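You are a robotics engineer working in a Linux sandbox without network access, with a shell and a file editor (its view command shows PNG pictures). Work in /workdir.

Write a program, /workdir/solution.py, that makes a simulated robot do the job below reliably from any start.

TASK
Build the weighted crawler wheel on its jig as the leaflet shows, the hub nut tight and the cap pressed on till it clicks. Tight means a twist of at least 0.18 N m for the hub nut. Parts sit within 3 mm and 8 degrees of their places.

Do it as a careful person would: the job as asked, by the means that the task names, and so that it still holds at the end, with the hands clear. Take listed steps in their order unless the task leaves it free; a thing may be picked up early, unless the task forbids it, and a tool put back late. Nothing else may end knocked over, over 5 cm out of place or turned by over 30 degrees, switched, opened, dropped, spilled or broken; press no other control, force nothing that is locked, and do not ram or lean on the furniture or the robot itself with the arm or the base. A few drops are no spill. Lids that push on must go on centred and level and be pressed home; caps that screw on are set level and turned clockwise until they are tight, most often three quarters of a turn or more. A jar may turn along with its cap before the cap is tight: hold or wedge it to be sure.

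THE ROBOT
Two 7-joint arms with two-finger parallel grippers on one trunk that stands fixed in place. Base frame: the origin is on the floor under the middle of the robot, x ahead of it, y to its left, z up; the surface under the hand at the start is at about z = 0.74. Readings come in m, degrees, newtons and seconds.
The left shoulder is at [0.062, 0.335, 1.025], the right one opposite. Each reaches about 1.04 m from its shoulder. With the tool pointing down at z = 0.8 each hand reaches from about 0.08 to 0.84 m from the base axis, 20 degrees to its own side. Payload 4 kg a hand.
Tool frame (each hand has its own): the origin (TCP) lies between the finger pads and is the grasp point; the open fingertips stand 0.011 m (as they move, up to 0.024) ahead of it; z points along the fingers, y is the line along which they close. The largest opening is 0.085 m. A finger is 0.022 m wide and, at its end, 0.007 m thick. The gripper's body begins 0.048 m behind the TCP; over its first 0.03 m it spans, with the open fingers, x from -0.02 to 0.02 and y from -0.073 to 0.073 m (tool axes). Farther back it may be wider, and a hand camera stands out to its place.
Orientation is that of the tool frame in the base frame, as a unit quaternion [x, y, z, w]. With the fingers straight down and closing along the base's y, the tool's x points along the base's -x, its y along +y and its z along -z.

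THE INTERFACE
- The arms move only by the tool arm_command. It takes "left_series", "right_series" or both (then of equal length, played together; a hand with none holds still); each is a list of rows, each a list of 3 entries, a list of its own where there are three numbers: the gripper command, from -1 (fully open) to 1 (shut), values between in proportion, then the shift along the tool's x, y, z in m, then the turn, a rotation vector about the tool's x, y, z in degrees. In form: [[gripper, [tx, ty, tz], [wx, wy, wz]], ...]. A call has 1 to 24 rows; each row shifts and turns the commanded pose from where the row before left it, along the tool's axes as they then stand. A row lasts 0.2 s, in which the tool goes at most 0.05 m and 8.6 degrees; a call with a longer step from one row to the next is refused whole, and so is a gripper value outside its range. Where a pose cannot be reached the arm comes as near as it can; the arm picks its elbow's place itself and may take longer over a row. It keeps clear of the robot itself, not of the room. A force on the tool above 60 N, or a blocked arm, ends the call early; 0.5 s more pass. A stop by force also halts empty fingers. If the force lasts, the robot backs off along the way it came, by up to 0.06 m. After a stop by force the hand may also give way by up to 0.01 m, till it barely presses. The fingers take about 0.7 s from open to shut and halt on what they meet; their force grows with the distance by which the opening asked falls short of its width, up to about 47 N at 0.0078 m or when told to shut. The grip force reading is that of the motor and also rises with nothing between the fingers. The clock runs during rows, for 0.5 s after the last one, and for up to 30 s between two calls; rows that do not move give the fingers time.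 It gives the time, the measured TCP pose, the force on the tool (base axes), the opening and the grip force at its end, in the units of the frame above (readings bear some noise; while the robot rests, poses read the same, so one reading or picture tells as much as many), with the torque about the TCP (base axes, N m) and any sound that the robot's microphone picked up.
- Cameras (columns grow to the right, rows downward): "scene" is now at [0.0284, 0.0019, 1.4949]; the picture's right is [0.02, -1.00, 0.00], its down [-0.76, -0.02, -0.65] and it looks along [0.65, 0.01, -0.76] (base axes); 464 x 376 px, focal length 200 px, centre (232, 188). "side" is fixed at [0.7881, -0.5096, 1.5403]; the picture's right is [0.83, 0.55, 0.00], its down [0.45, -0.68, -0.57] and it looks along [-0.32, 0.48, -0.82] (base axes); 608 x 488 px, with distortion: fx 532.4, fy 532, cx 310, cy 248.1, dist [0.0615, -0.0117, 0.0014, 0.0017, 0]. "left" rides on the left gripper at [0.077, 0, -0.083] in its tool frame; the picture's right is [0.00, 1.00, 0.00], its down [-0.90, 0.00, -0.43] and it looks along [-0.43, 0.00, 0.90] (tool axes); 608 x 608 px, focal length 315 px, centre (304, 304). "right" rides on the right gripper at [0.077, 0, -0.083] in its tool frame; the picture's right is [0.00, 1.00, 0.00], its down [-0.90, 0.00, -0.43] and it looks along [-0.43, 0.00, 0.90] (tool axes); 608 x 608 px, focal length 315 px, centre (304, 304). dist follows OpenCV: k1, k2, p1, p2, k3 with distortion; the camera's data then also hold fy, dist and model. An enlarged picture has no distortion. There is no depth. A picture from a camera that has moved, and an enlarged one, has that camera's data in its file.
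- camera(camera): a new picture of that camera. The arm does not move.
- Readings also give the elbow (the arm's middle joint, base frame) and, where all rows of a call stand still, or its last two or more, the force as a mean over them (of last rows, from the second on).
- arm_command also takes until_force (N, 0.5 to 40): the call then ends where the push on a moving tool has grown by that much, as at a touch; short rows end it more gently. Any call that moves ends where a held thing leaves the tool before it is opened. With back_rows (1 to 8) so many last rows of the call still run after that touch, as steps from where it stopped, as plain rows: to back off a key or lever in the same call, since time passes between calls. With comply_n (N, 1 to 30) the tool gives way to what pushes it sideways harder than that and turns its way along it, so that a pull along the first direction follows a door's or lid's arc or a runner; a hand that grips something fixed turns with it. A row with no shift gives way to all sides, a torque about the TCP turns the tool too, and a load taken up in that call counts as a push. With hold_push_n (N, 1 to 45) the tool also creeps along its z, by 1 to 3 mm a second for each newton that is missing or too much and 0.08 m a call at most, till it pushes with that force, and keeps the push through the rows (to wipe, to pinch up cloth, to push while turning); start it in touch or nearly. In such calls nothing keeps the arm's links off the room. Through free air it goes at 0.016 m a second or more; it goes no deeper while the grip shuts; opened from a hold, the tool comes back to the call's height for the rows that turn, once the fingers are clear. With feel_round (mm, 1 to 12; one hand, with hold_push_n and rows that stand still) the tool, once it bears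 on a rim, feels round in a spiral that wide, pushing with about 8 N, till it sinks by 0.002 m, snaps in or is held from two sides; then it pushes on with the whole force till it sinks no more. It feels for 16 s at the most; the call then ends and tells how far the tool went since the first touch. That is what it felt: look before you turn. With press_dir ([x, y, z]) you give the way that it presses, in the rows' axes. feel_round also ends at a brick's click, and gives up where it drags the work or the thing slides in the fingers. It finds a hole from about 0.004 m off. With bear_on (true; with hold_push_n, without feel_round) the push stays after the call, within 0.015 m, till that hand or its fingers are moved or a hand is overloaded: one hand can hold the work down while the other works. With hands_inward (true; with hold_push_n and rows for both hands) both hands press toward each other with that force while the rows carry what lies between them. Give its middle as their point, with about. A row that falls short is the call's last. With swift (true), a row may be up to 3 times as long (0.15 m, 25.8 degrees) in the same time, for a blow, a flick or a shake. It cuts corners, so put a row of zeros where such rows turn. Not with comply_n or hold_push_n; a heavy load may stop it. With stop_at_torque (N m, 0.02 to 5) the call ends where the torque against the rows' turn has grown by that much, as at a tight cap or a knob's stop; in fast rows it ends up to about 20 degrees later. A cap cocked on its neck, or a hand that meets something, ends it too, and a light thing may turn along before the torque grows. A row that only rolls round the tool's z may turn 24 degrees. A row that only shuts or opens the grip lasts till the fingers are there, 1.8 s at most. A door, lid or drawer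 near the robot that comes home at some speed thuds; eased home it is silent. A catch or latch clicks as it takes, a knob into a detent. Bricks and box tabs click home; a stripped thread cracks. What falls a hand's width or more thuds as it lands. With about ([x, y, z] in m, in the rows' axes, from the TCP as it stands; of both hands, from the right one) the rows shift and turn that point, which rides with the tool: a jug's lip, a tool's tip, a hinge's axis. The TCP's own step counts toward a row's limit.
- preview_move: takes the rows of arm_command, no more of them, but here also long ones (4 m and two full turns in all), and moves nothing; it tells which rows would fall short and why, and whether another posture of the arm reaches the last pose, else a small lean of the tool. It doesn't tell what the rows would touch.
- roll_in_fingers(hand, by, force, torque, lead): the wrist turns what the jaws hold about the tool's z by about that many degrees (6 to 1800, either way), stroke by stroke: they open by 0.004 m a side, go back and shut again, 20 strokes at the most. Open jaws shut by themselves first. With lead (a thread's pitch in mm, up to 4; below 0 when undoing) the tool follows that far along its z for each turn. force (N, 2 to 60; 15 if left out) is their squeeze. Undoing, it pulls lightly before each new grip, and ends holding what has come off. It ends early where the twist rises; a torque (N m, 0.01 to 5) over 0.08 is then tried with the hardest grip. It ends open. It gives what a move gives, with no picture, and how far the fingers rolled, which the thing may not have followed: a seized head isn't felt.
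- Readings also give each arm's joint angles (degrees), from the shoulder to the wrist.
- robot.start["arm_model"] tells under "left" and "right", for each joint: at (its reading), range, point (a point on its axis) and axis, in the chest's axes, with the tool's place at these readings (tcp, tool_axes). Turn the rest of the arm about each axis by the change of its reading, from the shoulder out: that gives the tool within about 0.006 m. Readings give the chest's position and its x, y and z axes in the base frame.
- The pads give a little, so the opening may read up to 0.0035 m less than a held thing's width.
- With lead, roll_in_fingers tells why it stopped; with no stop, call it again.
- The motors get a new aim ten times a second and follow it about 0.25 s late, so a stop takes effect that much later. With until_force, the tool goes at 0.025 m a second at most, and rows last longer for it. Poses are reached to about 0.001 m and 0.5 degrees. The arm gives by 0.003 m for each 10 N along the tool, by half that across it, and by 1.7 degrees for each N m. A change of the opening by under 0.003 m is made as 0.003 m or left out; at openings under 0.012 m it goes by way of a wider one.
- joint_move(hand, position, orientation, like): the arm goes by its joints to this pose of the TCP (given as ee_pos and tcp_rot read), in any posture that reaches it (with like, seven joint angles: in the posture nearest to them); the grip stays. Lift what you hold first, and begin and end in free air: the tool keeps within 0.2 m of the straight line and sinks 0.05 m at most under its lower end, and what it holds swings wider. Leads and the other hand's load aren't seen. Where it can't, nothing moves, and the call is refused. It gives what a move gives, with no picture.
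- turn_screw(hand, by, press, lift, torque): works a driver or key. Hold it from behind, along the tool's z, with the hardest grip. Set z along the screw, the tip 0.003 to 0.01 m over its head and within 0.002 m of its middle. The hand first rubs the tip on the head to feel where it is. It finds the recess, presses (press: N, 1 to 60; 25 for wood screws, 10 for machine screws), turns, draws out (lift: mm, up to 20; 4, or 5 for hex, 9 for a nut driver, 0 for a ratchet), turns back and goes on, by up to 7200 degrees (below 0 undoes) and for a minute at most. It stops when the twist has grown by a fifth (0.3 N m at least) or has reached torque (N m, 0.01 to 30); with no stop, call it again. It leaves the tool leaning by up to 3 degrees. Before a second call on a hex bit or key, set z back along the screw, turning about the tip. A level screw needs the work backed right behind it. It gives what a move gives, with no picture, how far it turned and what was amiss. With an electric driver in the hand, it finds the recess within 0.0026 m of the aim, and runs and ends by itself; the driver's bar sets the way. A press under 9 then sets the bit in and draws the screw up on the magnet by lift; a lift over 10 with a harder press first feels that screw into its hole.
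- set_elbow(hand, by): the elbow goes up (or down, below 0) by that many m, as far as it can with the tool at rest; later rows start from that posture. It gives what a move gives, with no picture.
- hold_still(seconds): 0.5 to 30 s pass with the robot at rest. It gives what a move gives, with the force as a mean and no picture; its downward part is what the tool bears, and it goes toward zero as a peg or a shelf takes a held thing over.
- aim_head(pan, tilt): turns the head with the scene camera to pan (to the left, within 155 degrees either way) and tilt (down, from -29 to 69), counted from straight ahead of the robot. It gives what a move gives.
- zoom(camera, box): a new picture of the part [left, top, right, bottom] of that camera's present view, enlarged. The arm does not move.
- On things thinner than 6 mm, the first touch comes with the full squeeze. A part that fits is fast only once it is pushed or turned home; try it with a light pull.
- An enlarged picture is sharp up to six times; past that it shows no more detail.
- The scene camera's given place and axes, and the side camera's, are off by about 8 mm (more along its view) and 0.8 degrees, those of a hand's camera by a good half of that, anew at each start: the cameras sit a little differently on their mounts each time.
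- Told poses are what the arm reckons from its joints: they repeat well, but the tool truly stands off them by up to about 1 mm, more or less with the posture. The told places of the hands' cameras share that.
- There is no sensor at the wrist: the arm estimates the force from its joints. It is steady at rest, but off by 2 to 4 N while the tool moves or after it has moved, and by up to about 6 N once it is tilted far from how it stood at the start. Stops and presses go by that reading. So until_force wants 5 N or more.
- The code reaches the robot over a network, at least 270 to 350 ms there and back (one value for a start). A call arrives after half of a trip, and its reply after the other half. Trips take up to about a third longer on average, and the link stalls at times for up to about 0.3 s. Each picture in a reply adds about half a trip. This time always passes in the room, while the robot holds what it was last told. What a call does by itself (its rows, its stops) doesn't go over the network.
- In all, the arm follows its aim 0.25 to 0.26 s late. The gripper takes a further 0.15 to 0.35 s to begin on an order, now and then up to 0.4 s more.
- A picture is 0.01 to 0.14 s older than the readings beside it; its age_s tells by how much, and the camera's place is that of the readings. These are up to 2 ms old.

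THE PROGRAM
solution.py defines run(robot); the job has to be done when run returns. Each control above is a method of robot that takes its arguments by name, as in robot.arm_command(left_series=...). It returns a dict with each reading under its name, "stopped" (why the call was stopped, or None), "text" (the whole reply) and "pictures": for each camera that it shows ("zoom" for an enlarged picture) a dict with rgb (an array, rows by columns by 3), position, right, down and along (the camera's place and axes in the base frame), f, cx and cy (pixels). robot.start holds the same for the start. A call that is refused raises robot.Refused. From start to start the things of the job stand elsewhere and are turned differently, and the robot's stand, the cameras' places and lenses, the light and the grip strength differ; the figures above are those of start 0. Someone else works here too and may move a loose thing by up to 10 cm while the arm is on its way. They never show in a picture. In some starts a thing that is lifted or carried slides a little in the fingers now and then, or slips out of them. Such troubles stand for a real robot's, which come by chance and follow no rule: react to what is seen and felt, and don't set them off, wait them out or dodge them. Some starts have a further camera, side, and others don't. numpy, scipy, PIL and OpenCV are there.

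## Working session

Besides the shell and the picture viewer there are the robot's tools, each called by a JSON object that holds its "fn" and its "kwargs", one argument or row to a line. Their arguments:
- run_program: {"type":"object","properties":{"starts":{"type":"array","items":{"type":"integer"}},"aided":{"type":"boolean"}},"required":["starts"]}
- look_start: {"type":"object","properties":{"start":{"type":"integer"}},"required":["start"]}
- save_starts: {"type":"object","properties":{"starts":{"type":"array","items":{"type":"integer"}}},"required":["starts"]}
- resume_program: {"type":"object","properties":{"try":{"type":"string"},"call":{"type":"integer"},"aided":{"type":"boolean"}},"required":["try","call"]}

Start 0 reads:
t: 0.0
left_ee_pos: [0.4515, 0.0885, 1.0489]
left_tcp_rot: [0.0, 1.0, 0.0, 0.0]
left_wrist_force: [0.0, 0.0, 0.0]
left_moment: [0.0, 0.0, 0.0]
left_opening: 0.0853
left_finger_force: 0.0
left_joint angles: [17.1, 22.7, -22.0, 79.2, 8.5, 79.7, 141.0]
left_elbow: [0.2148, 0.288, 1.414]
right_ee_pos: [0.4523, -0.3015, 1.0437]
right_tcp_rot: [0.0, 1.0, 0.0, 0.001]
right_wrist_force: [0.0, 0.0, 0.0]
right_moment: [0.0, 0.0, 0.0]
right_opening: 0.0853
right_finger_force: 0.0
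right_joint angles: [-46.2, 37.4, -87.6, 91.3, 37.4, 87.4, 137.3]
right_elbow: [0.225, -0.5191, 1.3633]
chest position: [0.0001, 0.0, 1.0248]
chest axes: [[1.0, -0.0002, 0.0], [0.0002, 1.0, 0.0], [0.0, 0.0, 1.0]]
head pan, tilt: [1.3, 49.4]
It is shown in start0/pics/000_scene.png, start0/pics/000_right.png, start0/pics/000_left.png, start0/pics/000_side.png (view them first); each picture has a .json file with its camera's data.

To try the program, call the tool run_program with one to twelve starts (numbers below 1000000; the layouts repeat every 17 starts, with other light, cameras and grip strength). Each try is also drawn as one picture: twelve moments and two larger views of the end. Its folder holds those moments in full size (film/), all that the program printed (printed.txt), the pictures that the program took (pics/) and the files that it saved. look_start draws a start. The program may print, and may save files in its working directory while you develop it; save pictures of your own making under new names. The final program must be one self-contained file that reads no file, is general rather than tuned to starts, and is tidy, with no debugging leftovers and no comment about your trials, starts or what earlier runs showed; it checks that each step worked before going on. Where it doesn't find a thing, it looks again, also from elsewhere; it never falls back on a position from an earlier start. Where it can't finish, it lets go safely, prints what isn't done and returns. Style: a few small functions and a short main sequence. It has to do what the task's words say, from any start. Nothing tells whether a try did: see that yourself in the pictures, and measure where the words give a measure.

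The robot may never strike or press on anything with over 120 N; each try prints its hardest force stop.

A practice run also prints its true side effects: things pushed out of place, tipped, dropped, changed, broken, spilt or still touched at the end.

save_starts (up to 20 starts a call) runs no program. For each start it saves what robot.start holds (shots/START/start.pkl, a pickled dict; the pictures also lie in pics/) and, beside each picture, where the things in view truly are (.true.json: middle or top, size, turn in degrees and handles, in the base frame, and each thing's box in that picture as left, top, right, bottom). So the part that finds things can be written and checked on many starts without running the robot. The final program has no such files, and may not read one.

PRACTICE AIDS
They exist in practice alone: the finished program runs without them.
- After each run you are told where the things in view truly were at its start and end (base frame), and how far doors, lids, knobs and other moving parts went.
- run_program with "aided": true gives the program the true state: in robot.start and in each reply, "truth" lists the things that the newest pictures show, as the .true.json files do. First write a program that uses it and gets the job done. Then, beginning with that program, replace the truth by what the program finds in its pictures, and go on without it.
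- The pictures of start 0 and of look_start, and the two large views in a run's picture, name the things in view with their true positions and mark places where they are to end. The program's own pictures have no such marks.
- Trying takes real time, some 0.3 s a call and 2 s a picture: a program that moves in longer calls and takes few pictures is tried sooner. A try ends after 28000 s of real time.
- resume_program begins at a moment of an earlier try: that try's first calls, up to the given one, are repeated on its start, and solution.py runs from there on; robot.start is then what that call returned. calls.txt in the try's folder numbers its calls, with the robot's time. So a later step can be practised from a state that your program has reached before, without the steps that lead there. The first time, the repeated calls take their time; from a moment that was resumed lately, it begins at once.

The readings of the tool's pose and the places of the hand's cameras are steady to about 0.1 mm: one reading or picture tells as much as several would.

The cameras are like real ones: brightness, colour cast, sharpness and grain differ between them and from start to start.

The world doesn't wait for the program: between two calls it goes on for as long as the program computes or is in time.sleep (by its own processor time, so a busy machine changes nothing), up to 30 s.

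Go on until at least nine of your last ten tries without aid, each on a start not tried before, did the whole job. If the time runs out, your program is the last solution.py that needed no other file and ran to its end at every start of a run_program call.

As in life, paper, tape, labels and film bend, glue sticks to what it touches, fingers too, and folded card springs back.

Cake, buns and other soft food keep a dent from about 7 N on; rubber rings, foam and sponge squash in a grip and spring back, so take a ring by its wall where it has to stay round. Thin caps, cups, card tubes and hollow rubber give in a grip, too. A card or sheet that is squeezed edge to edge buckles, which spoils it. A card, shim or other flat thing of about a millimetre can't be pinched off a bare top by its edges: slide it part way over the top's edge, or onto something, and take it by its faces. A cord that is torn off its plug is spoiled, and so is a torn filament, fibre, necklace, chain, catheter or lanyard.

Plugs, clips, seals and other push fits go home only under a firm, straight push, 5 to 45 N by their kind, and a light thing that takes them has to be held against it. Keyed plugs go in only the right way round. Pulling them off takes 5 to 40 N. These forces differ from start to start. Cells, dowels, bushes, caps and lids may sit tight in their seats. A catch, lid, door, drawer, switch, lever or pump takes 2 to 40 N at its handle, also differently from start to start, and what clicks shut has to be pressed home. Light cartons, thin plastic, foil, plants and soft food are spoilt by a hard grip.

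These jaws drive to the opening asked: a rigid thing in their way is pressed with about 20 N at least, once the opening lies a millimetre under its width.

```bash
cd /workdir; ls -laR . | head -50; cat start0/pics/*.json; nproc; free -g; python3 -V
```

```text
.:
total 16
drwxr-xr-x  4 agent agent 4096 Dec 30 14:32 .
drwxr-xr-x 22 root  root  4096 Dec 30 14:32 ..
drwxr-xr-x  2 agent agent 4096 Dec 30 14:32 pics
drwxr-xr-x  3 agent agent 4096 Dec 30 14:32 start0

./pics:
total 8
drwxr-xr-x 2 agent agent 4096 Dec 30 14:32 .
drwxr-xr-x 4 agent agent 4096 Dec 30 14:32 ..

./start0:
total 12
drwxr-xr-x 3 agent agent 4096 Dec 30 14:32 .
drwxr-xr-x 4 agent agent 4096 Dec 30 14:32 ..
drwxr-xr-x 2 agent agent 4096 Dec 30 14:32 pics

./start0/pics:
total 1652
drwxr-xr-x 2 agent agent   4096 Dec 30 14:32 .
drwxr-xr-x 3 agent agent   4096 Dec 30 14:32 ..
-rw-r--r-- 1 agent agent    195 Jan  1  1970 000_left.json
-rw-r--r-- 1 agent agent 452024 Jan  1  1970 000_left.png
-rw-r--r-- 1 agent agent    194 Jan  1  1970 000_right.json
-rw-r--r-- 1 agent agent 472871 Jan  1  1970 000_right.png
-rw-r--r-- 1 agent agent    198 Jan  1  1970 000_scene.json
-rw-r--r-- 1 agent agent 287217 Jan  1  1970 000_scene.png
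-rw-r--r-- 1 agent agent    276 Jan  1  1970 000_side.json
-rw-r--r-- 1 agent agent 443056 Jan  1  1970 000_side.png
{"position": [0.3747, 0.0892, 1.1321], "right": [-0.0011, 1.0, 0.0006], "down": [0.9027, 0.0007, 0.4303], "along": [0.4303, 0.0011, -0.9027], "f": 315.3, "cx": 304.0, "cy": 304.0, "age_s": 0.075}{"position": [0.3756, -0.3013, 1.1266], "right": [-0.0, 1.0, 0.0006], "down": [0.9023, -0.0003, 0.4312], "along": [0.4312, 0.0006, -0.9023], "f": 315.3, "cx": 304.0, "cy": 304.0, "age_s": 0.092}{"position": [0.0284, 0.0019, 1.4949], "right": [0.0218, -0.9998, 0.0], "down": [-0.7586, -0.0165, -0.6513], "along": [0.6512, 0.0142, -0.7588], "f": 199.6, "cx": 232.0, "cy": 188.0, "age_s": 0.097}{"position": [0.7881, -0.5096, 1.5403], "right": [0.8324, 0.5541, 0.0], "down": [0.4534, -0.6811, -0.5749], "along": [-0.3185, 0.4785, -0.8183], "f": 532.4, "cx": 310.0, "cy": 248.1, "fy": 532.0, "dist": [0.0615, -0.0117, 0.0014, 0.0017, 0], "model": "radial", "age_s": 0.109}2
               total        used        free      shared  buff/cache   available
Mem:               3           0           3           0           0           3
Swap:              0           0           0
Python 3.13.15
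```

View /workdir/start0/pics/000_scene.png

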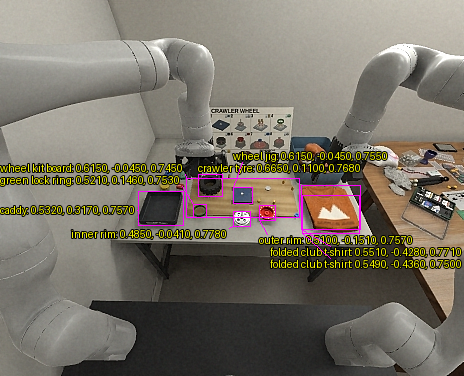

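View /workdir/start0/pics/000_right.png

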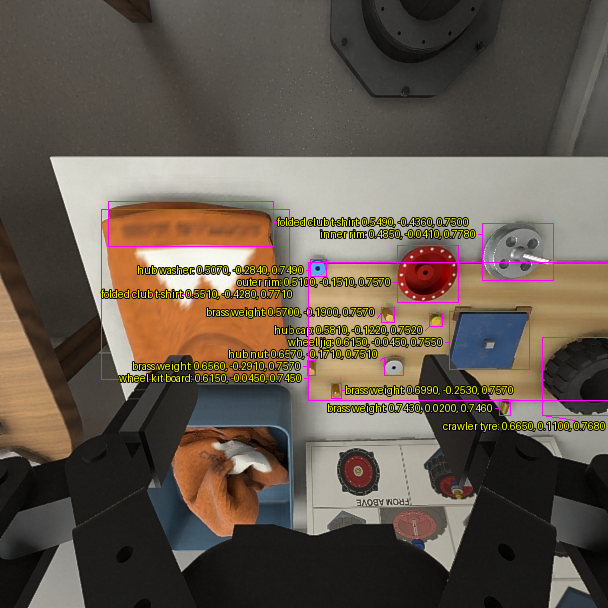

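View /workdir/start0/pics/000_left.png

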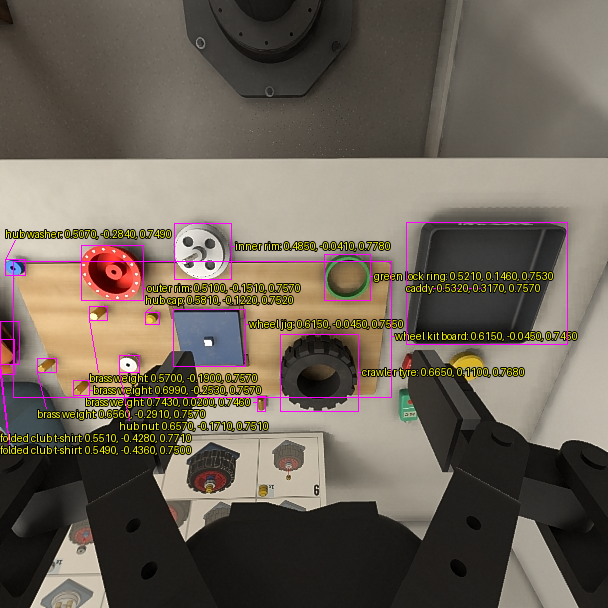

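View /workdir/start0/pics/000_side.png

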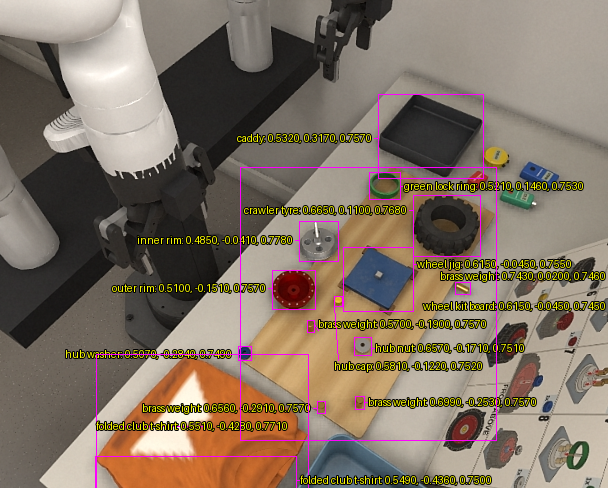

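{"fn": "save_starts", "kwargs": {
  "starts": [0,1,2,3,4,5,6,7,8,9,10,11,12,13,14,15,16]
}}

```text
shots/0: start.pkl, pics/000_scene.true.json, pics/000_right.true.json, pics/000_left.true.json, pics/000_side.true.json
shots/1: start.pkl, pics/000_scene.true.json, pics/000_right.true.json, pics/000_left.true.json, pics/000_side.true.json
shots/2: start.pkl, pics/000_scene.true.json, pics/000_right.true.json, pics/000_left.true.json, pics/000_side.true.json
shots/3: start.pkl, pics/000_scene.true.json, pics/000_right.true.json, pics/000_left.true.json, pics/000_side.true.json
shots/4: start.pkl, pics/000_scene.true.json, pics/000_right.true.json, pics/000_left.true.json, pics/000_side.true.json
shots/5: start.pkl, pics/000_scene.true.json, pics/000_right.true.json, pics/000_left.true.json, pics/000_side.true.json
shots/6: start.pkl, pics/000_scene.true.json, pics/000_right.true.json, pics/000_left.true.json, pics/000_side.true.json
shots/7: start.pkl, pics/000_scene.true.json, pics/000_right.true.json, pics/000_left.true.json, pics/000_side.true.json
shots/8: start.pkl, pics/000_scene.true.json, pics/000_right.true.json, pics/000_left.true.json, pics/000_side.true.json
shots/9: start.pkl, pics/000_scene.true.json, pics/000_right.true.json, pics/000_left.true.json, pics/000_side.true.json
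shots/10: start.pkl, pics/000_scene.true.json, pics/000_right.true.json, pics/000_left.true.json, pics/000_side.true.json
shots/11: start.pkl, pics/000_scene.true.json, pics/000_right.true.json, pics/000_left.true.json, pics/000_side.true.json
shots/12: start.pkl, pics/000_scene.true.json, pics/000_right.true.json, pics/000_left.true.json, pics/000_side.true.json
shots/13: start.pkl, pics/000_scene.true.json, pics/000_right.true.json, pics/000_left.true.json, pics/000_side.true.json
shots/14: start.pkl, pics/000_scene.true.json, pics/000_right.true.json, pics/000_left.true.json, pics/000_side.true.json
shots/15: start.pkl, pics/000_scene.true.json, pics/000_right.true.json, pics/000_left.true.json, pics/000_side.true.json
shots/16: start.pkl, pics/000_scene.true.json, pics/000_right.true.json, pics/000_left.true.json, pics/000_side.true.json
```

```bash
cd /workdir; ls -R shots | head -40; cat shots/0/pics/*left*.true.json; python3 -c "
import pickle
d=pickle.load(open('shots/0/start.pkl','rb'))
for k,v in d.items():
    if k!='pictures': print(k, v)
print({k:list(v) for k,v in d['pictures'].items()})
"; pip list 2>/dev/null
```

```text
shots:
0
1
10
11
12
13
14
15
16
2
3
4
5
6
7
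8
9

shots/0:
pics
start.pkl

shots/0/pics:
000_left.json
000_left.png
000_left.true.json
000_right.json
000_right.png
000_right.true.json
000_scene.json
000_scene.png
000_scene.true.json
000_side.json
000_side.png
000_side.true.json

shots/1:
pics
start.pkl
{"time_s": 0.0, "things": [{"name": "inner rim", "centre": [0.485, -0.041, 0.778], "size": [0.072, 0.072, 0.067], "yaw": 40.0, "tilt": 7, "foot_top_z": [0.738, 0.817], "box": [174, 223, 231, 279]}, {"name": "brass weight", "centre": [0.57, -0.19, 0.757], "size": [0.012, 0.012, 0.022], "yaw": 12.0, "tilt": 0, "foot_top_z": [0.746, 0.768], "box": [89, 306, 107, 320]}, {"name": "brass weight", "centre": [0.743, 0.02, 0.746], "size": [0.012, 0.012, 0.022], "yaw": 90.0, "tilt": 90, "foot_top_z": [0.737, 0.754], "box": [257, 396, 265, 411]}, {"name": "brass weight", "centre": [0.656, -0.291, 0.757], "size": [0.012, 0.012, 0.022], "yaw": 112.0, "tilt": 0, "foot_top_z": [0.746, 0.768], "box": [37, 358, 56, 372]}, {"name": "brass weight", "centre": [0.699, -0.253, 0.757], "size": [0.012, 0.012, 0.022], "yaw": -102.0, "tilt": 0, "foot_top_z": [0.746, 0.768], "box": [73, 380, 89, 395]}, {"name": "green lock ring", "centre": [0.521, 0.146, 0.753], "size": [0.059, 0.059, 0.014], "yaw": -52.0, "tilt": 0, "foot_top_z": [0.746, 0.76], "box": [324, 254, 370, 300]}, {"name": "crawler tyre", "centre": [0.665, 0.11, 0.768], "size": [0.108, 0.108, 0.044], "yaw": -90.0, "tilt": 0, "foot_top_z": [0.746, 0.79], "box": [280, 334, 358, 411]}, {"name": "outer rim", "centre": [0.51, -0.151, 0.757], "size": [0.072, 0.072, 0.022], "yaw": -180.0, "tilt": 0, "foot_top_z": [0.746, 0.768], "box": [81, 245, 143, 300]}, {"name": "hub washer", "centre": [0.507, -0.284, 0.749], "size": [0.02, 0.019, 0.007], "yaw": -23.0, "tilt": 0, "foot_top_z": [0.746,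 0.753], "box": [5, 259, 25, 275]}, {"name": "hub nut", "centre": [0.657, -0.171, 0.751], "size": [0.026, 0.026, 0.011], "yaw": 147.0, "tilt": 0, "foot_top_z": [0.746, 0.757], "box": [119, 355, 139, 372]}, {"name": "hub cap", "centre": [0.581, -0.122, 0.752], "size": [0.014, 0.014, 0.012], "yaw": -97.0, "tilt": 0, "foot_top_z": [0.746, 0.758], "box": [145, 312, 159, 324]}, {"name": "folded club t-shirt", "centre": [0.551, -0.428, 0.771], "size": [0.215, 0.244, 0.021], "yaw": -89.0, "tilt": 0, "foot_top_z": [0.761, 0.781], "box": [0, 339, 14, 374]}, {"name": "folded club t-shirt", "centre": [0.549, -0.436, 0.75], "size": [0.215, 0.244, 0.021], "yaw": -91.0, "tilt": 0, "foot_top_z": [0.738, 0.762], "box": [0, 321, 19, 364]}, {"name": "wheel jig", "centre": [0.615, -0.045, 0.755], "size": [0.09, 0.09, 0.018], "yaw": -90.0, "tilt": 0, "foot_top_z": [0.746, 0.763], "box": [173, 309, 245, 366]}, {"name": "wheel kit board", "centre": [0.615, -0.045, 0.745], "size": [0.5, 0.224, 0.01], "yaw": -90.0, "tilt": 0, "foot_top_z": [0.74, 0.75], "box": [13, 261, 391, 397]}, {"name": "caddy", "centre": [0.532, 0.317, 0.757], "size": [0.16, 0.16, 0.035], "yaw": -90.0, "tilt": 0, "foot_top_z": [0.74, 0.775], "box": [406, 222, 567, 344]}]}stopped None
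text t: 0.0
left_ee_pos: [0.4515, 0.0885, 1.0489]
left_tcp_rot: [0.0, 1.0, 0.0, 0.0]
left_wrist_force: [0.0, 0.0, 0.0]
left_moment: [0.0, 0.0, 0.0]
left_opening: 0.0853
left_finger_force: 0.0
left_joint angles: [17.1, 22.7, -22.0, 79.2, 8.5, 79.7, 141.0]
left_elbow: [0.2148, 0.288, 1.414]
right_ee_pos: [0.4523, -0.3015, 1.0437]
right_tcp_rot: [0.0, 1.0, 0.0, 0.001]
right_wrist_force: [0.0, 0.0, 0.0]
right_moment: [0.0, 0.0, 0.0]
right_opening: 0.0853
right_finger_force: 0.0
right_joint angles: [-46.2, 37.4, -87.6, 91.3, 37.4, 87.4, 137.3]
right_elbow: [0.225, -0.5191, 1.3633]
chest position: [0.0001, 0.0, 1.0248]
chest axes: [[1.0, -0.0002, 0.0], [0.0002, 1.0, 0.0], [0.0, 0.0, 1.0]]
head pan, tilt: [1.3, 49.4]
t 0.0
left_ee_pos [0.4515, 0.0885, 1.0489]
left_tcp_rot [0.0, 1.0, 0.0, 0.0]
left_wrist_force [0.0, 0.0, 0.0]
left_moment [0.0, 0.0, 0.0]
left_opening 0.0853
left_finger_force 0.0
left_joint angles [17.1, 22.7, -22.0, 79.2, 8.5, 79.7, 141.0]
left_elbow [0.2148, 0.288, 1.414]
right_ee_pos [0.4523, -0.3015, 1.0437]
right_tcp_rot [0.0, 1.0, 0.0, 0.001]
right_wrist_force [0.0, 0.0, 0.0]
right_moment [0.0, 0.0, 0.0]
right_opening 0.0853
right_finger_force 0.0
right_joint angles [-46.2, 37.4, -87.6, 91.3, 37.4, 87.4, 137.3]
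right_elbow [0.225, -0.5191, 1.3633]
chest position [0.0001, 0.0, 1.0248]
chest axes [[1.0, -0.0002, 0.0], [0.0002, 1.0, 0.0], [0.0, 0.0, 1.0]]
head pan, tilt [1.3, 49.4]
arm_model {'left': {'at': [17.08, 22.75, -21.97, 79.17, 8.48, 79.73, 140.96], 'range': [[-175.0, 175.0], [-126.0, 126.0], [-175.0, 175.0], [2.0, 145.0], [-175.0, 175.0], [-117.0, 117.0], [-175.0, 175.0]], 'point': [[0.06, 0.33, -0.1284], [0.0616, 0.3351, 0.0], [0.1412, 0.3173, 0.194], [0.2152, 0.2884, 0.3889], [0.3707, 0.1544, 0.3526], [0.4515, 0.0886, 0.3336], [0.4514, 0.0886, 0.1662]], 'axis': [[0.0, 0.0, -1.0], [0.2937, 0.9559, 0.0], [0.3697, -0.1136, 0.9222], [0.6021, 0.7852, -0.1447], [0.7645, -0.6193, -0.1789], [0.6295, 0.777, 0.0004], [-0.0002, 0.0007, -1.0]], 'slides': [False, False, False, False, False, False, False], 'tcp': [0.4514, 0.0887, 0.0241], 'tool_axes': [[-1.0, -0.0005, 0.0002], [-0.0005, 1.0, 0.0007], [-0.0002, 0.0007, -1.0]]}, 'right': {'at': [-46.2, 37.37, -87.59, 91.34, 37.4, 87.43, 137.28], 'range': [[-175.0, 175.0], [-126.0, 126.0], [-175.0, 175.0], [2.0, 145.0], [-175.0, 175.0], [-117.0, 117.0], [-175.0, 175.0]], 'point': [[0.06, -0.33, -0.1284], [0.0561, -0.3337, 0.0], [0.1399, -0.4303, 0.1672], [0.225, -0.5186, 0.3382], [0.3747, -0.3736, 0.3329], [0.4524, -0.3017, 0.3282], [0.4524, -0.3015, 0.1608]], 'axis': [[0.0, 0.0, 1.0], [0.7218, 0.6921, 0.0], [-0.4201, 0.4381, -0.7947], [-0.5192, 0.6022, 0.6065], [-0.7342, -0.6775, 0.0441], [-0.6781, 0.7349, -0.0004], [-0.0009, -0.0002, 1.0]], 'slides': [False, False, False, False, False, False, False], 'tcp': [0.4525, -0.3015, 0.0187], 'tool_axes': [[-1.0, 0.0003, -0.0009], [0.0003, 1.0, 0.0002], [0.0009, 0.0002, -1.0]]}}
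{'scene': ['position', 'right', 'down', 'along', 'f', 'cx', 'cy', 'age_s', 'rgb'], 'right': ['position', 'right', 'down', 'along', 'f', 'cx', 'cy', 'age_s', 'rgb'], 'left': ['position', 'right', 'down', 'along', 'f', 'cx', 'cy', 'age_s', 'rgb'], 'side': ['position', 'right', 'down', 'along', 'f', 'cx', 'cy', 'fy', 'dist', 'model', 'age_s', 'rgb']}
```

```bash
cd /workdir; python3 - <<'E'
import json,glob,pickle
import numpy as np
from PIL import Image
for s in range(17):
    T={}
    for f in glob.glob(f'shots/{s}/pics/*.true.json'):
        for t in json.load(open(f))['things']:
            T[(t['name'],tuple(t['centre']))]=t
    d=pickle.load(open(f'shots/{s}/start.pkl','rb'))
    print('==',s,list(d['pictures']),d['left_ee_pos'],d['right_ee_pos'],d['head pan, tilt'],d['chest position'])
    for k,t in sorted(T.items()):
        print('  ',t['name'],t['centre'],t['size'],t['yaw'],t['tilt'],t['foot_top_z'])
ims=[Image.open(f'shots/{s}/pics/000_side.png') for s in range(17)]
for k in range(3):
    W=Image.new('RGB',(608*3,488*2))
    for i,im in enumerate(ims[k*6:k*6+6]): W.paste(im,((i%3)*608,(i//3)*488))
    W.save(f'/tmp/side{k}.png')
E
```

```text
== 0 ['scene', 'right', 'left', 'side'] [0.4515, 0.0885, 1.0489] [0.4523, -0.3015, 1.0437] [1.3, 49.4] [0.0001, 0.0, 1.0248]
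   brass weight [0.57, -0.19, 0.757] [0.012, 0.012, 0.022] 12.0 0 [0.746, 0.768]
   brass weight [0.656, -0.291, 0.757] [0.012, 0.012, 0.022] 112.0 0 [0.746, 0.768]
   brass weight [0.699, -0.253, 0.757] [0.012, 0.012, 0.022] -102.0 0 [0.746, 0.768]
   brass weight [0.743, 0.02, 0.746] [0.012, 0.012, 0.022] 90.0 90 [0.737, 0.754]
   caddy [0.532, 0.317, 0.757] [0.16, 0.16, 0.035] -90.0 0 [0.74, 0.775]
   crawler tyre [0.665, 0.11, 0.768] [0.108, 0.108, 0.044] -90.0 0 [0.746, 0.79]
   folded club t-shirt [0.549, -0.436, 0.75] [0.215, 0.244, 0.021] -91.0 0 [0.738, 0.762]
   folded club t-shirt [0.551, -0.428, 0.771] [0.215, 0.244, 0.021] -89.0 0 [0.761, 0.781]
   green lock ring [0.521, 0.146, 0.753] [0.059, 0.059, 0.014] -52.0 0 [0.746, 0.76]
   hub cap [0.581, -0.122, 0.752] [0.014, 0.014, 0.012] -97.0 0 [0.746, 0.758]
   hub nut [0.657, -0.171, 0.751] [0.026, 0.026, 0.011] 147.0 0 [0.746, 0.757]
   hub washer [0.507, -0.284, 0.749] [0.02, 0.019, 0.007] -23.0 0 [0.746, 0.753]
   inner rim [0.485, -0.041, 0.778] [0.072, 0.072, 0.067] 40.0 7 [0.738, 0.817]
   outer rim [0.51, -0.151, 0.757] [0.072, 0.072, 0.022] -180.0 0 [0.746, 0.768]
   wheel jig [0.615, -0.045, 0.755] [0.09, 0.09, 0.018] -90.0 0 [0.746, 0.763]
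   wheel kit board [0.615, -0.045, 0.745] [0.5, 0.224, 0.01] -90.0 0 [0.74, 0.75]
== 1 ['scene', 'right', 'left', 'side'] [0.4852, 0.2435, 1.015] [0.5214, -0.1527, 0.9885] [17.2, 56.4] [-0.0, -0.0001, 1.0248]
   brass weight [0.441, 0.023, 0.751] [0.012, 0.012, 0.022] -23.0 0 [0.74, 0.762]
   brass weight [0.605, -0.141, 0.757] [0.012, 0.012, 0.022] 68.0 0 [0.746, 0.768]
   brass weight [0.667, -0.125, 0.757] [0.012, 0.012, 0.022] 66.0 0 [0.746, 0.768]
   brass weight [0.696, 0.137, 0.751] [0.012, 0.012, 0.022] -118.0 0 [0.74, 0.762]
   crawler tyre [0.615, 0.26, 0.768] [0.108, 0.108, 0.044] -90.0 0 [0.746, 0.79]
   folded club t-shirt [0.499, -0.286, 0.75] [0.215, 0.244, 0.021] -91.0 0 [0.738, 0.762]
   folded club t-shirt [0.501, -0.278, 0.771] [0.215, 0.244, 0.021] -89.0 0 [0.761, 0.781]
   green lock ring [0.477, 0.334, 0.753] [0.059, 0.059, 0.014] -114.0 0 [0.746, 0.76]
   hub cap [0.648, -0.093, 0.752] [0.014, 0.014, 0.012] -161.0 0 [0.746, 0.758]
   hub nut [0.643, 0.097, 0.751] [0.026, 0.026, 0.011] -24.0 0 [0.746, 0.757]
   hub washer [0.683, -0.009, 0.747] [0.02, 0.019, 0.007] 118.0 23 [0.739, 0.756]
   inner rim [0.454, 0.156, 0.779] [0.072, 0.072, 0.067] 77.0 0 [0.746, 0.813]
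   outer rim [0.461, -0.095, 0.757] [0.072, 0.072, 0.022] 99.0 0 [0.746, 0.768]
   transponder [0.615, 0.41, 0.748] [0.034, 0.026, 0.017] -102.0 0 [0.74, 0.757]
   wheel jig [0.565, 0.105, 0.755] [0.09, 0.09, 0.018] -90.0 0 [0.746, 0.763]
   wheel kit board [0.565, 0.105, 0.745] [0.5, 0.224, 0.01] -90.0 0 [0.74, 0.75]
== 2 ['scene', 'right', 'left', 'side'] [0.5338, 0.2722, 0.9841] [0.4259, -0.1731, 1.0718] [9.6, 47.5] [-0.0001, 0.0001, 1.0247]
   brass weight [0.532, 0.08, 0.751] [0.012, 0.012, 0.022] 73.0 0 [0.74, 0.762]
   brass weight [0.561, 0.027, 0.757] [0.012, 0.012, 0.022] 4.0 0 [0.746, 0.768]
   brass weight [0.593, -0.142, 0.757] [0.012, 0.012, 0.022] 155.0 0 [0.746, 0.768]
   brass weight [0.798, 0.17, 0.751] [0.012, 0.012, 0.022] 46.0 0 [0.74, 0.762]
   caddy [0.582, 0.467, 0.757] [0.16, 0.16, 0.035] -90.0 0 [0.74, 0.775]
   crawler tyre [0.715, 0.26, 0.768] [0.108, 0.108, 0.044] -90.0 0 [0.746, 0.79]
   folded club t-shirt [0.601, -0.278, 0.771] [0.215, 0.244, 0.021] -89.0 0 [0.761, 0.781]
   green lock ring [0.606, 0.246, 0.753] [0.059, 0.059, 0.014] 146.0 0 [0.746, 0.76]
   hub cap [0.732, -0.12, 0.752] [0.014, 0.014, 0.012] -154.0 0 [0.746, 0.758]
   hub nut [0.763, 0.116, 0.751] [0.026, 0.026, 0.011] 14.0 0 [0.746, 0.757]
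   hub washer [0.6, -0.035, 0.749] [0.02, 0.019, 0.007] -132.0 0 [0.746, 0.753]
   inner rim [0.567, 0.141, 0.779] [0.072, 0.072, 0.067] -92.0 0 [0.746, 0.813]
   outer rim [0.72, -0.015, 0.757] [0.072, 0.072, 0.022] -90.0 0 [0.746, 0.768]
   transponder [0.715, 0.41, 0.748] [0.034, 0.026, 0.017] -102.0 0 [0.74, 0.757]
   wheel jig [0.665, 0.105, 0.755] [0.09, 0.09, 0.018] -90.0 0 [0.746, 0.763]
   wheel kit board [0.665, 0.105, 0.745] [0.5, 0.224, 0.01] -90.0 0 [0.74, 0.75]
== 3 ['scene', 'right', 'left', 'side'] [0.4067, 0.2151, 1.0918] [0.5066, -0.1968, 0.9826] [3.9, 48.7] [-0.0001, -0.0, 1.0248]
   brass weight [0.49, 0.076, 0.751] [0.012, 0.012, 0.022] -56.0 0 [0.74, 0.762]
   brass weight [0.57, -0.121, 0.757] [0.012, 0.012, 0.022] 149.0 0 [0.746, 0.768]
   brass weight [0.612, -0.107, 0.757] [0.012, 0.012, 0.022] -7.0 0 [0.746, 0.768]
   brass weight [0.693, 0.111, 0.757] [0.012, 0.012, 0.022] 120.0 0 [0.746, 0.768]
   crawler tyre [0.665, 0.26, 0.768] [0.108, 0.108, 0.044] -90.0 0 [0.746, 0.79]
   folded club t-shirt [0.549, -0.286, 0.75] [0.215, 0.244, 0.021] -91.0 0 [0.738, 0.762]
   folded club t-shirt [0.551, -0.278, 0.771] [0.215, 0.244, 0.021] -89.0 0 [0.761, 0.781]
   green lock ring [0.491, 0.332, 0.751] [0.059, 0.059, 0.014] 12.0 8 [0.739, 0.763]
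   hub cap [0.718, 0.053, 0.752] [0.014, 0.014, 0.012] -23.0 0 [0.746, 0.758]
   hub nut [0.521, -0.034, 0.751] [0.026, 0.026, 0.011] -159.0 0 [0.746, 0.757]
   hub washer [0.731, -0.074, 0.748] [0.02, 0.019, 0.007] 76.0 27 [0.739, 0.756]
   inner rim [0.563, 0.22, 0.779] [0.072, 0.072, 0.067] -90.0 0 [0.746, 0.813]Traceback (most recent call last):
  File "<stdin>", line 12, in <module>
KeyError: 'size'
```

```bash
cd /workdir; python3 - <<'E'
import json,glob,pickle
import numpy as np
from PIL import Image
for s in range(3,17):
    T={}
    for f in glob.glob(f'shots/{s}/pics/*.true.json'):
        for t in json.load(open(f))['things']:
            T[(t['name'],tuple(t.get('centre',[])))]=t
    d=pickle.load(open(f'shots/{s}/start.pkl','rb'))
    print('==',s,list(d['pictures']),d['left_ee_pos'],d['right_ee_pos'],d['head pan, tilt'])
    for k,t in sorted(T.items()):
        if 'size' not in t: print('   ??',t); continue
        if 'shirt' in t['name'] or 'caddy' in t['name'] or 'board' in t['name']: continue
        print('  ',t['name'],t['centre'],t['yaw'],t['tilt'])
ims=[]
for s in range(17):
    try: ims.append(Image.open(f'shots/{s}/pics/000_side.png'))
    except: pass
for k in range(3):
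    W=Image.new('RGB',(608*3,488*2))
    for i,im in enumerate(ims[k*6:k*6+6]): W.paste(im,((i%3)*608,(i//3)*488))
    W.save(f'/tmp/side{k}.png')
E
```

```text
== 3 ['scene', 'right', 'left', 'side'] [0.4067, 0.2151, 1.0918] [0.5066, -0.1968, 0.9826] [3.9, 48.7]
   brass weight [0.49, 0.076, 0.751] -56.0 0
   brass weight [0.57, -0.121, 0.757] 149.0 0
   brass weight [0.612, -0.107, 0.757] -7.0 0
   brass weight [0.693, 0.111, 0.757] 120.0 0
   crawler tyre [0.665, 0.26, 0.768] -90.0 0
   green lock ring [0.491, 0.332, 0.751] 12.0 8
   hub cap [0.718, 0.053, 0.752] -23.0 0
   hub nut [0.521, -0.034, 0.751] -159.0 0
   hub washer [0.731, -0.074, 0.748] 76.0 27
   inner rim [0.563, 0.22, 0.779] -90.0 0
   ?? {'name': 'orange club t-shirt', 'centre': [0.832, -0.271, 0.779], 'corners': [[0.932, -0.299, 0.75], [0.898, -0.175, 0.754], [0.747, -0.233, 0.754], [0.764, -0.38, 0.748]], 'top_z': 0.871, 'own_corners': [[0.827, -0.352, 0.746], [0.809, -0.276, 0.745], [0.93, -0.255, 0.745], [0.759, -0.332, 0.747]], 'lies_open': 0.17, 'neck': [0.885, -0.18, 0.745], 'box': [0, 427, 60, 489]}
   outer rim [0.636, -0.014, 0.757] 116.0 0
   wheel jig [0.615, 0.105, 0.755] -90.0 0
== 4 ['scene', 'right', 'left', 'side'] [0.4216, 0.1833, 1.0915] [0.4385, -0.1386, 1.0907] [15.6, 52.9]
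   brass weight [0.485, -0.131, 0.751] -164.0 0
   brass weight [0.603, -0.114, 0.757] 143.0 0
   brass weight [0.695, 0.045, 0.757] -163.0 0
   brass weight [0.712, -0.118, 0.757] -69.0 0
   crawler tyre [0.665, 0.26, 0.768] -90.0 0
   green lock ring [0.531, 0.332, 0.753] -73.0 0
   hub cap [0.532, 0.111, 0.752] 95.0 0
   hub nut [0.734, 0.091, 0.749] 136.0 25
   hub washer [0.496, 0.058, 0.747] -31.0 22
   inner rim [0.517, -0.013, 0.779] 80.0 0
   outer rim [0.711, -0.017, 0.757] 89.0 0
   wheel jig [0.615, 0.105, 0.755] -90.0 0
== 5 ['scene', 'right', 'left', 'side'] [0.5223, 0.3469, 1.0394] [0.538, -0.0765, 1.0168] [8.5, 52.4]
   brass weight [0.616, 0.226, 0.757] 140.0 0
   brass weight [0.632, -0.046, 0.757] -134.0 0
   brass weight [0.685, -0.034, 0.757] -12.0 0
   brass weight [0.739, 0.07, 0.751] -135.0 0
   crawler tyre [0.685, 0.337, 0.768] -33.0 0
   green lock ring [0.507, 0.121, 0.753] -179.0 0
   hub cap [0.54, 0.04, 0.752] -20.0 0
   hub nut [0.692, 0.128, 0.751] -6.0 0
   hub washer [0.5, -0.078, 0.748] -118.0 31
   inner rim [0.482, 0.233, 0.777] -126.0 6
   outer rim [0.655, 0.043, 0.757] -173.0 0
   transponder [0.665, 0.46, 0.748] -102.0 0
   wheel jig [0.615, 0.155, 0.755] -90.0 0
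== 6 ['scene', 'right', 'left', 'side'] [0.5395, 0.2403, 0.9854] [0.4387, -0.1379, 1.0491] [1.3, 56.8]
   brass weight [0.607, -0.139, 0.757] -33.0 0
   brass weight [0.643, -0.044, 0.757] -109.0 0
   brass weight [0.661, -0.1, 0.757] 83.0 0
   brass weight [0.749, 0.13, 0.751] 81.0 0
   crawler tyre [0.655, 0.229, 0.768] -146.0 0
   green lock ring [0.483, 0.283, 0.751] -151.0 7
   hub cap [0.742, -0.077, 0.747] -93.0 90
   hub nut [0.493, 0.079, 0.747] 115.0 10
   hub washer [0.68, -0.025, 0.749] 128.0 0
   inner rim [0.522, 0.168, 0.779] 110.0 0
   outer rim [0.723, 0.053, 0.757] -88.0 0
   stopwatch [0.671, 0.437, 0.748] -82.0 0
   transponder [0.665, 0.36, 0.748] -102.0 0
   wheel jig [0.615, 0.055, 0.755] -90.0 0
== 7 ['scene', 'right', 'left', 'side'] [0.4284, 0.1668, 1.0884] [0.5134, -0.1777, 1.0104] [8.3, 51.7]
   brass weight [0.535, 0.052, 0.751] 62.0 0
   brass weight [0.576, 0.071, 0.757] 37.0 0
   brass weight [0.6, -0.177, 0.757] -65.0 0
   brass weight [0.735, 0.051, 0.757] 123.0 0
   crawler tyre [0.715, 0.21, 0.768] -90.0 0
   green lock ring [0.605, 0.265, 0.753] -90.0 0
   hub cap [0.532, 0.001, 0.746] -47.0 0
   hub nut [0.653, -0.169, 0.751] 30.0 0
   hub washer [0.708, 0.128, 0.749] 102.0 0
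   inner rim [0.73, -0.153, 0.779] -106.0 0
   outer rim [0.544, -0.096, 0.756] -99.0 10
   wheel jig [0.665, 0.055, 0.755] -90.0 0
== 8 ['scene', 'right', 'left', 'side'] [0.4848, 0.2459, 1.0362] [0.5182, -0.1641, 0.9953] [-9.5, 52.9]
   brass weight [0.581, -0.016, 0.757] -88.0 0
   brass weight [0.668, -0.023, 0.757] -6.0 0
   brass weight [0.674, -0.128, 0.757] 85.0 0
   brass weight [0.737, -0.139, 0.757] 126.0 0
   crawler tyre [0.729, 0.252, 0.768] -25.0 0
   green lock ring [0.77, 0.037, 0.753] 3.0 0
   hub cap [0.704, -0.121, 0.752] -5.0 0
   hub nut [0.627, -0.071, 0.751] -163.0 0
   hub washer [0.557, 0.054, 0.749] 45.0 0
   inner rim [0.577, 0.243, 0.779] 151.0 0
   outer rim [0.542, -0.082, 0.755] 177.0 9
   wheel jig [0.665, 0.055, 0.755] -90.0 0
== 9 ['scene', 'right', 'left', 'side'] [0.4919, 0.2298, 1.064] [0.503, -0.2079, 1.0578] [-7.9, 51.5]
   brass weight [0.488, 0.102, 0.757] 32.0 0
   brass weight [0.526, 0.029, 0.757] -126.0 0
   brass weight [0.654, -0.261, 0.757] -157.0 0
   brass weight [0.672, -0.085, 0.757] -178.0 0
   crawler tyre [0.615, 0.11, 0.768] -90.0 0
   green lock ring [0.505, 0.165, 0.753] -90.0 0
   hub cap [0.688, -0.288, 0.746] 114.0 0
   hub nut [0.69, -0.005, 0.747] -17.0 8
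   hub washer [0.43, 0.157, 0.743] -179.0 0
   inner rim [0.427, -0.048, 0.777] -73.0 6
   outer rim [0.592, -0.217, 0.757] 94.0 0
   stopwatch [0.621, 0.337, 0.748] -82.0 0
   transponder [0.615, 0.26, 0.748] -102.0 0
   wheel jig [0.565, -0.045, 0.755] -90.0 0
== 10 ['scene', 'right', 'left', 'side'] [0.5142, 0.1755, 1.019] [0.4362, -0.1461, 1.0614] [8.9, 50.3]
   brass weight [0.71, 0.103, 0.757] -101.0 0
   brass weight [0.746, -0.078, 0.757] -128.0 0
   brass weight [0.764, -0.178, 0.757] -71.0 0
   brass weight [0.795, -0.104, 0.751] 108.0 0
   crawler tyre [0.735, 0.206, 0.768] 93.0 0
   green lock ring [0.605, 0.215, 0.753] -90.0 0
   hub cap [0.541, -0.088, 0.746] -23.0 0
   hub nut [0.794, 0.095, 0.745] -78.0 0
   hub washer [0.604, -0.083, 0.749] -157.0 0
   inner rim [0.561, 0.101, 0.779] 176.0 0
   outer rim [0.548, 0.005, 0.756] 176.0 11
   stopwatch [0.721, 0.387, 0.748] -82.0 0
   transponder [0.715, 0.31, 0.748] -102.0 0
   wheel jig [0.665, 0.005, 0.755] -90.0 0
== 11 ['scene', 'right', 'left', 'side'] [0.451, 0.0886, 1.0447] [0.4843, -0.246, 1.0652] [-6.9, 52.4]
   brass weight [0.492, -0.19, 0.751] 135.0 0
   brass weight [0.512, -0.104, 0.757] -67.0 0
   brass weight [0.634, 0.028, 0.757] -35.0 0
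   brass weight [0.692, -0.027, 0.757] 148.0 0
   crawler tyre [0.701, 0.115, 0.768] -92.0 0
   green lock ring [0.54, 0.181, 0.753] -113.0 0
   hub cap [0.697, -0.273, 0.752] 0.0 0
   hub nut [0.586, -0.22, 0.751] 13.0 0
   hub washer [0.616, -0.272, 0.749] 84.0 0
   inner rim [0.546, 0.085, 0.779] 2.0 0
   outer rim [0.67, -0.165, 0.757] -90.0 0
   wheel jig [0.615, -0.045, 0.755] -90.0 0
== 12 ['scene', 'right', 'left', 'side'] [0.4794, 0.2573, 1.0508] [0.4444, -0.1175, 1.0771] [16.8, 54.7]
   brass weight [0.552, -0.014, 0.757] 180.0 0
   brass weight [0.647, 0.125, 0.757] 88.0 0
   brass weight [0.675, 0.135, 0.757] -81.0 0
   brass weight [0.694, 0.034, 0.751] 43.0 0
   crawler tyre [0.568, 0.289, 0.768] 36.0 0
   green lock ring [0.431, 0.327, 0.75] 12.0 7
   hub cap [0.539, 0.038, 0.752] 113.0 0
   hub nut [0.663, 0.076, 0.751] -100.0 0
   hub washer [0.613, 0.178, 0.749] -143.0 0
   inner rim [0.428, 0.112, 0.777] 61.0 6
   outer rim [0.637, -0.043, 0.757] 3.0 0
   transponder [0.615, 0.41, 0.748] -102.0 0
   wheel jig [0.565, 0.105, 0.755] -90.0 0
== 13 ['scene', 'right', 'left', 'side'] [0.447, 0.3087, 1.0723] [0.3742, -0.0368, 1.0221] [23.3, 42.9]
   brass weight [0.506, 0.001, 0.757] 172.0 0
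   brass weight [0.506, 0.08, 0.757] 121.0 0
   brass weight [0.516, 0.155, 0.757] -179.0 0
   brass weight [0.691, 0.164, 0.757] 60.0 0
   crawler tyre [0.665, 0.31, 0.768] -90.0 0
   green lock ring [0.488, 0.383, 0.751] -49.0 8
   hub cap [0.696, 0.215, 0.752] -17.0 0
   hub nut [0.749, 0.132, 0.745] -151.0 0
   hub washer [0.573, 0.025, 0.749] 92.0 0
   inner rim [0.493, 0.225, 0.778] 86.0 8
   outer rim [0.723, -0.03, 0.757] 2.0 0
   wheel jig [0.615, 0.155, 0.755] -90.0 0
== 14 ['scene', 'right', 'left', 'side'] [0.5231, 0.4623, 1.0538] [0.4814, -0.5503, 1.0537] [5.4, 57.5]
   ?? {'name': 'bit case lid', 'centre': [0.479, -0.61, 0.764], 'handles': [[0.438, -0.571, 0.77]], 'moves': 'turns', 'axis': [-0.69, -0.72, 0.0], 'pivot': [0.528, -0.657, 0.777], 'now': 180.0, 'shut_open': [0.0, 180.0]}
   brass weight [0.525, 0.123, 0.757] -78.0 0
   brass weight [0.659, 0.235, 0.757] -165.0 0
   brass weight [0.694, -0.082, 0.757] 34.0 0
   brass weight [0.707, -0.031, 0.757] -174.0 0
   crawler tyre [0.665, 0.31, 0.768] -90.0 0
   green lock ring [0.555, 0.382, 0.753] 22.0 0
   hex bit [0.551, -0.653, 0.773] 45.0 0
   hub cap [0.693, 0.164, 0.752] -57.0 0
   hub nut [0.493, 0.0, 0.747] 174.0 9
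   hub washer [0.498, 0.168, 0.747] 90.0 27
   inner rim [0.483, 0.257, 0.777] 45.0 7
   medium nut socket [0.57, -0.635, 0.778] -10.0 0
   outer rim [0.703, 0.049, 0.757] -10.0 0
   small nut socket [0.58, -0.622, 0.778] 10.0 0
   small nut socket [0.591, -0.633, 0.778] -50.0 0
== 15 ['scene', 'right', 'left', 'side'] [0.5254, 0.1403, 0.985] [0.5119, -0.2774, 1.0218] [2.9, 51.0]
   brass weight [0.556, -0.211, 0.757] 88.0 0
   brass weight [0.565, -0.275, 0.757] -46.0 0
   brass weight [0.657, -0.153, 0.757] -25.0 0
   brass weight [0.713, -0.187, 0.757] 66.0 0
   crawler tyre [0.687, 0.112, 0.768] 119.0 0
   green lock ring [0.491, 0.163, 0.751] -107.0 9
   hub cap [0.623, -0.119, 0.752] -97.0 0
   hub nut [0.535, -0.044, 0.751] 166.0 0
   hub washer [0.606, -0.271, 0.749] -86.0 0
   inner rim [0.517, 0.064, 0.779] -8.0 0
   outer rim [0.712, -0.066, 0.757] 95.0 0
   transponder [0.665, 0.26, 0.748] -102.0 0
   wheel jig [0.615, -0.045, 0.755] -90.0 0
== 16 ['scene', 'right', 'left', 'side'] [0.5037, 0.4063, 1.0758] [0.4515, -0.0879, 1.0519] [5.7, 51.5]
   brass weight [0.523, -0.12, 0.757] 126.0 0
   brass weight [0.527, 0.09, 0.757] 158.0 0
   brass weight [0.698, 0.072, 0.757] 60.0 0
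   brass weight [0.749, 0.148, 0.751] 32.0 0
   crawler tyre [0.679, 0.299, 0.768] -87.0 0
   green lock ring [0.555, 0.315, 0.753] -90.0 0
   hub cap [0.592, -0.05, 0.752] -52.0 0
   hub nut [0.536, 0.132, 0.751] 139.0 0
   hub washer [0.717, 0.015, 0.749] 41.0 0
   inner rim [0.526, 0.228, 0.779] -76.0 0
   outer rim [0.679, -0.069, 0.757] -148.0 0
   stopwatch [0.671, 0.487, 0.748] -82.0 0
   transponder [0.665, 0.41, 0.748] -102.0 0
```

View /tmp/side0.png

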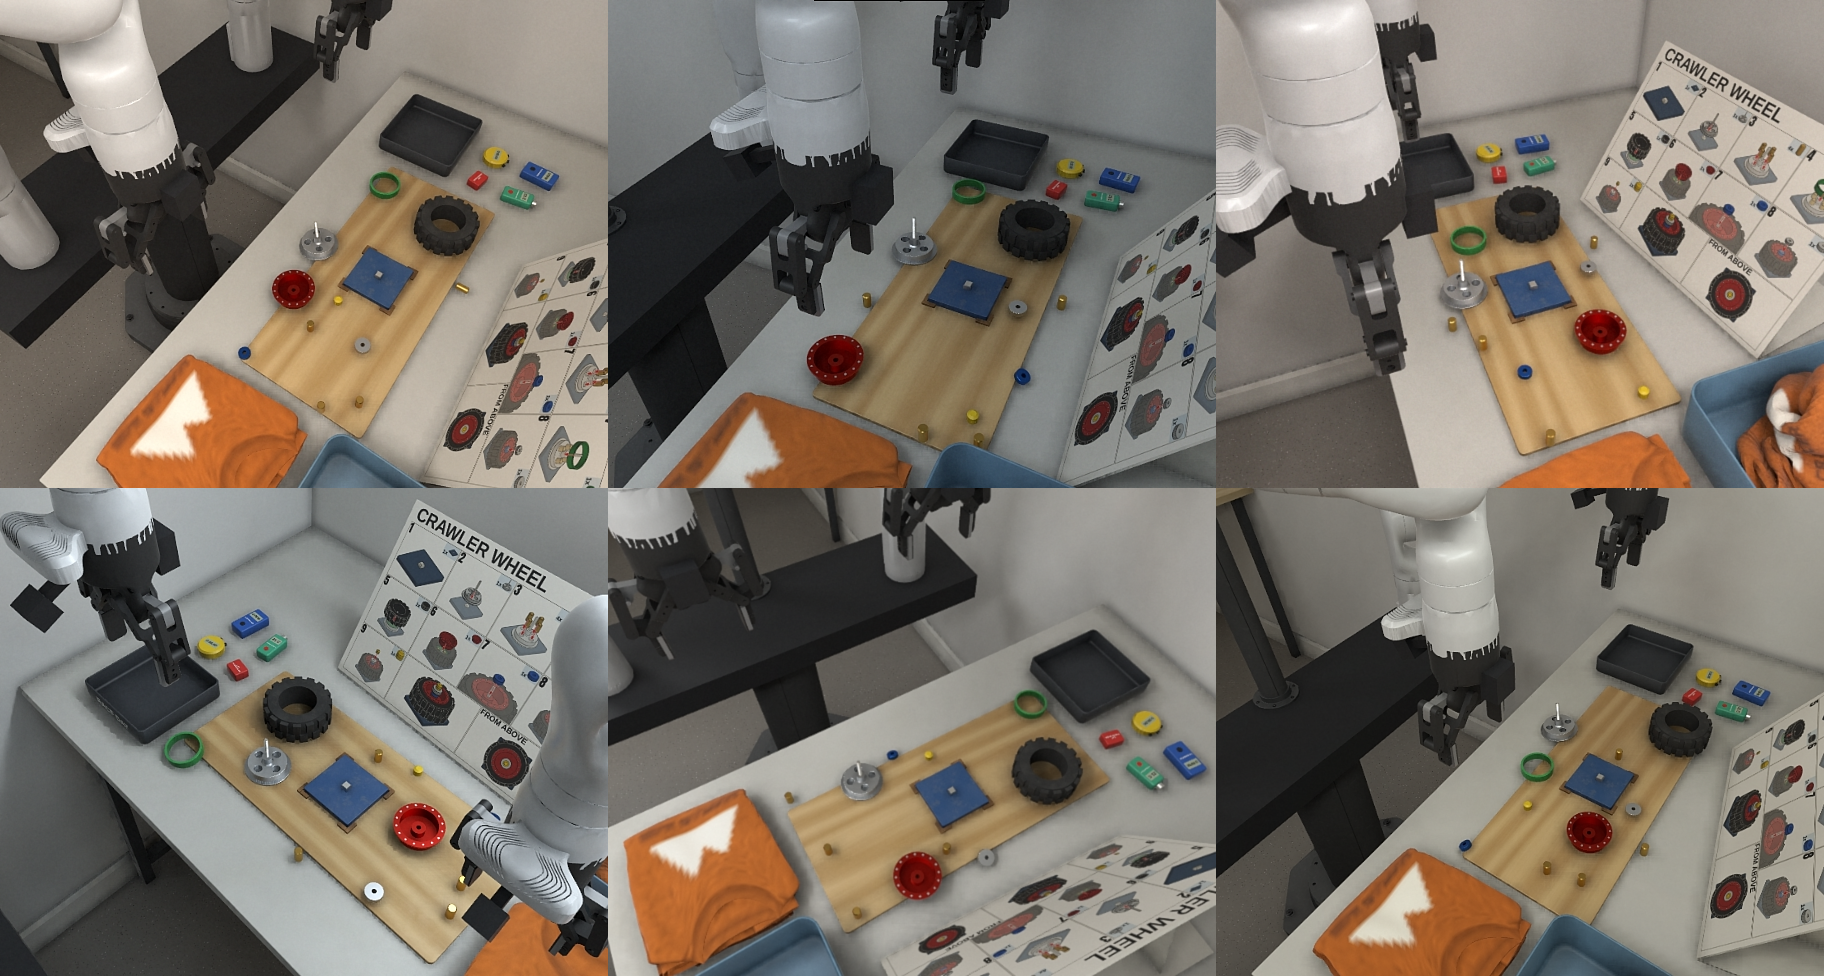

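```bash
mkdir -p /workdir/dev; cd /workdir; cat > dev/base.py <<'E'
import numpy as np, cv2
from scipy.spatial.transform import Rotation as Rot
from PIL import Image
DOWN = np.array([[-1.,0,0],[0,1,0],[0,0,-1]])
def Rz(d): return Rot.from_euler('z', d, degrees=True).as_matrix()
def Ry(d): return Rot.from_euler('y', d, degrees=True).as_matrix()
def Rx(d): return Rot.from_euler('x', d, degrees=True).as_matrix()
class Arm:
    def __init__(s, robot, name):
        s.robot, s.name = robot, name
        s.r = robot.start
        s.p = np.array(s.r[name+'_ee_pos']); s.R = Rot.from_quat(s.r[name+'_tcp_rot']).as_matrix(); s.g=-1
    def rows(s,p,R,g=None,step=0.045,turn=8):
        g = s.g if g is None else g
        d = np.array(p)-s.p; w = Rot.from_matrix(s.R.T@R).as_rotvec(degrees=True)
        n = max(1,int(np.ceil(max(np.linalg.norm(d)/step, np.linalg.norm(w)/turn))))
        rows=[]; Rc=s.R
        for i in range(n):
            rows.append([g,(Rc.T@d/n).tolist(),(w/n).tolist()])
            Rc = Rc@Rot.from_rotvec(w/n,degrees=True).as_matrix()
        return rows
    def go(s,p,R=None,g=None,step=0.045,**kw):
        R = s.R if R is None else R
        rows = s.rows(p,R,g,step)
        for i in range(0,len(rows),24):
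            s.r = s.robot.arm_command(**{s.name+'_series':rows[i:i+24]},**kw)
        s.p=np.array(p,float); s.R=R
        if g is not None: s.g=g
        print(s.name,'go',np.round(p,4),'->',s.r[s.name+'_ee_pos'],s.r[s.name+'_tcp_rot'],s.r['stopped'],list(s.r['pictures']),s.r['t'])
        return s.r
E
cat dev/base.py > solution.py; cat >> solution.py <<'E'
def run(robot):
    L,Rr=Arm(robot,'left'),Arm(robot,'right')
    print([m for m in dir(robot)])
    r=L.go([0.45,0.42,1.0],DOWN); print(r['text'])
    Rr.go([0.45,-0.42,1.0],DOWN)
    r=robot.camera(camera='scene'); print(r['text'])
    r=robot.zoom(camera='scene',box=[200,100,300,180]); print(r['text'])
    # look at leaflet with the hand camera
    R=Ry(-30)@DOWN
    Rr.go([0.62,-0.045,1.02],R)
    robot.camera(camera='right')
    for b in ([100,100,500,500],):
        robot.zoom(camera='right',box=b)
E
```

```text
(no output)
```

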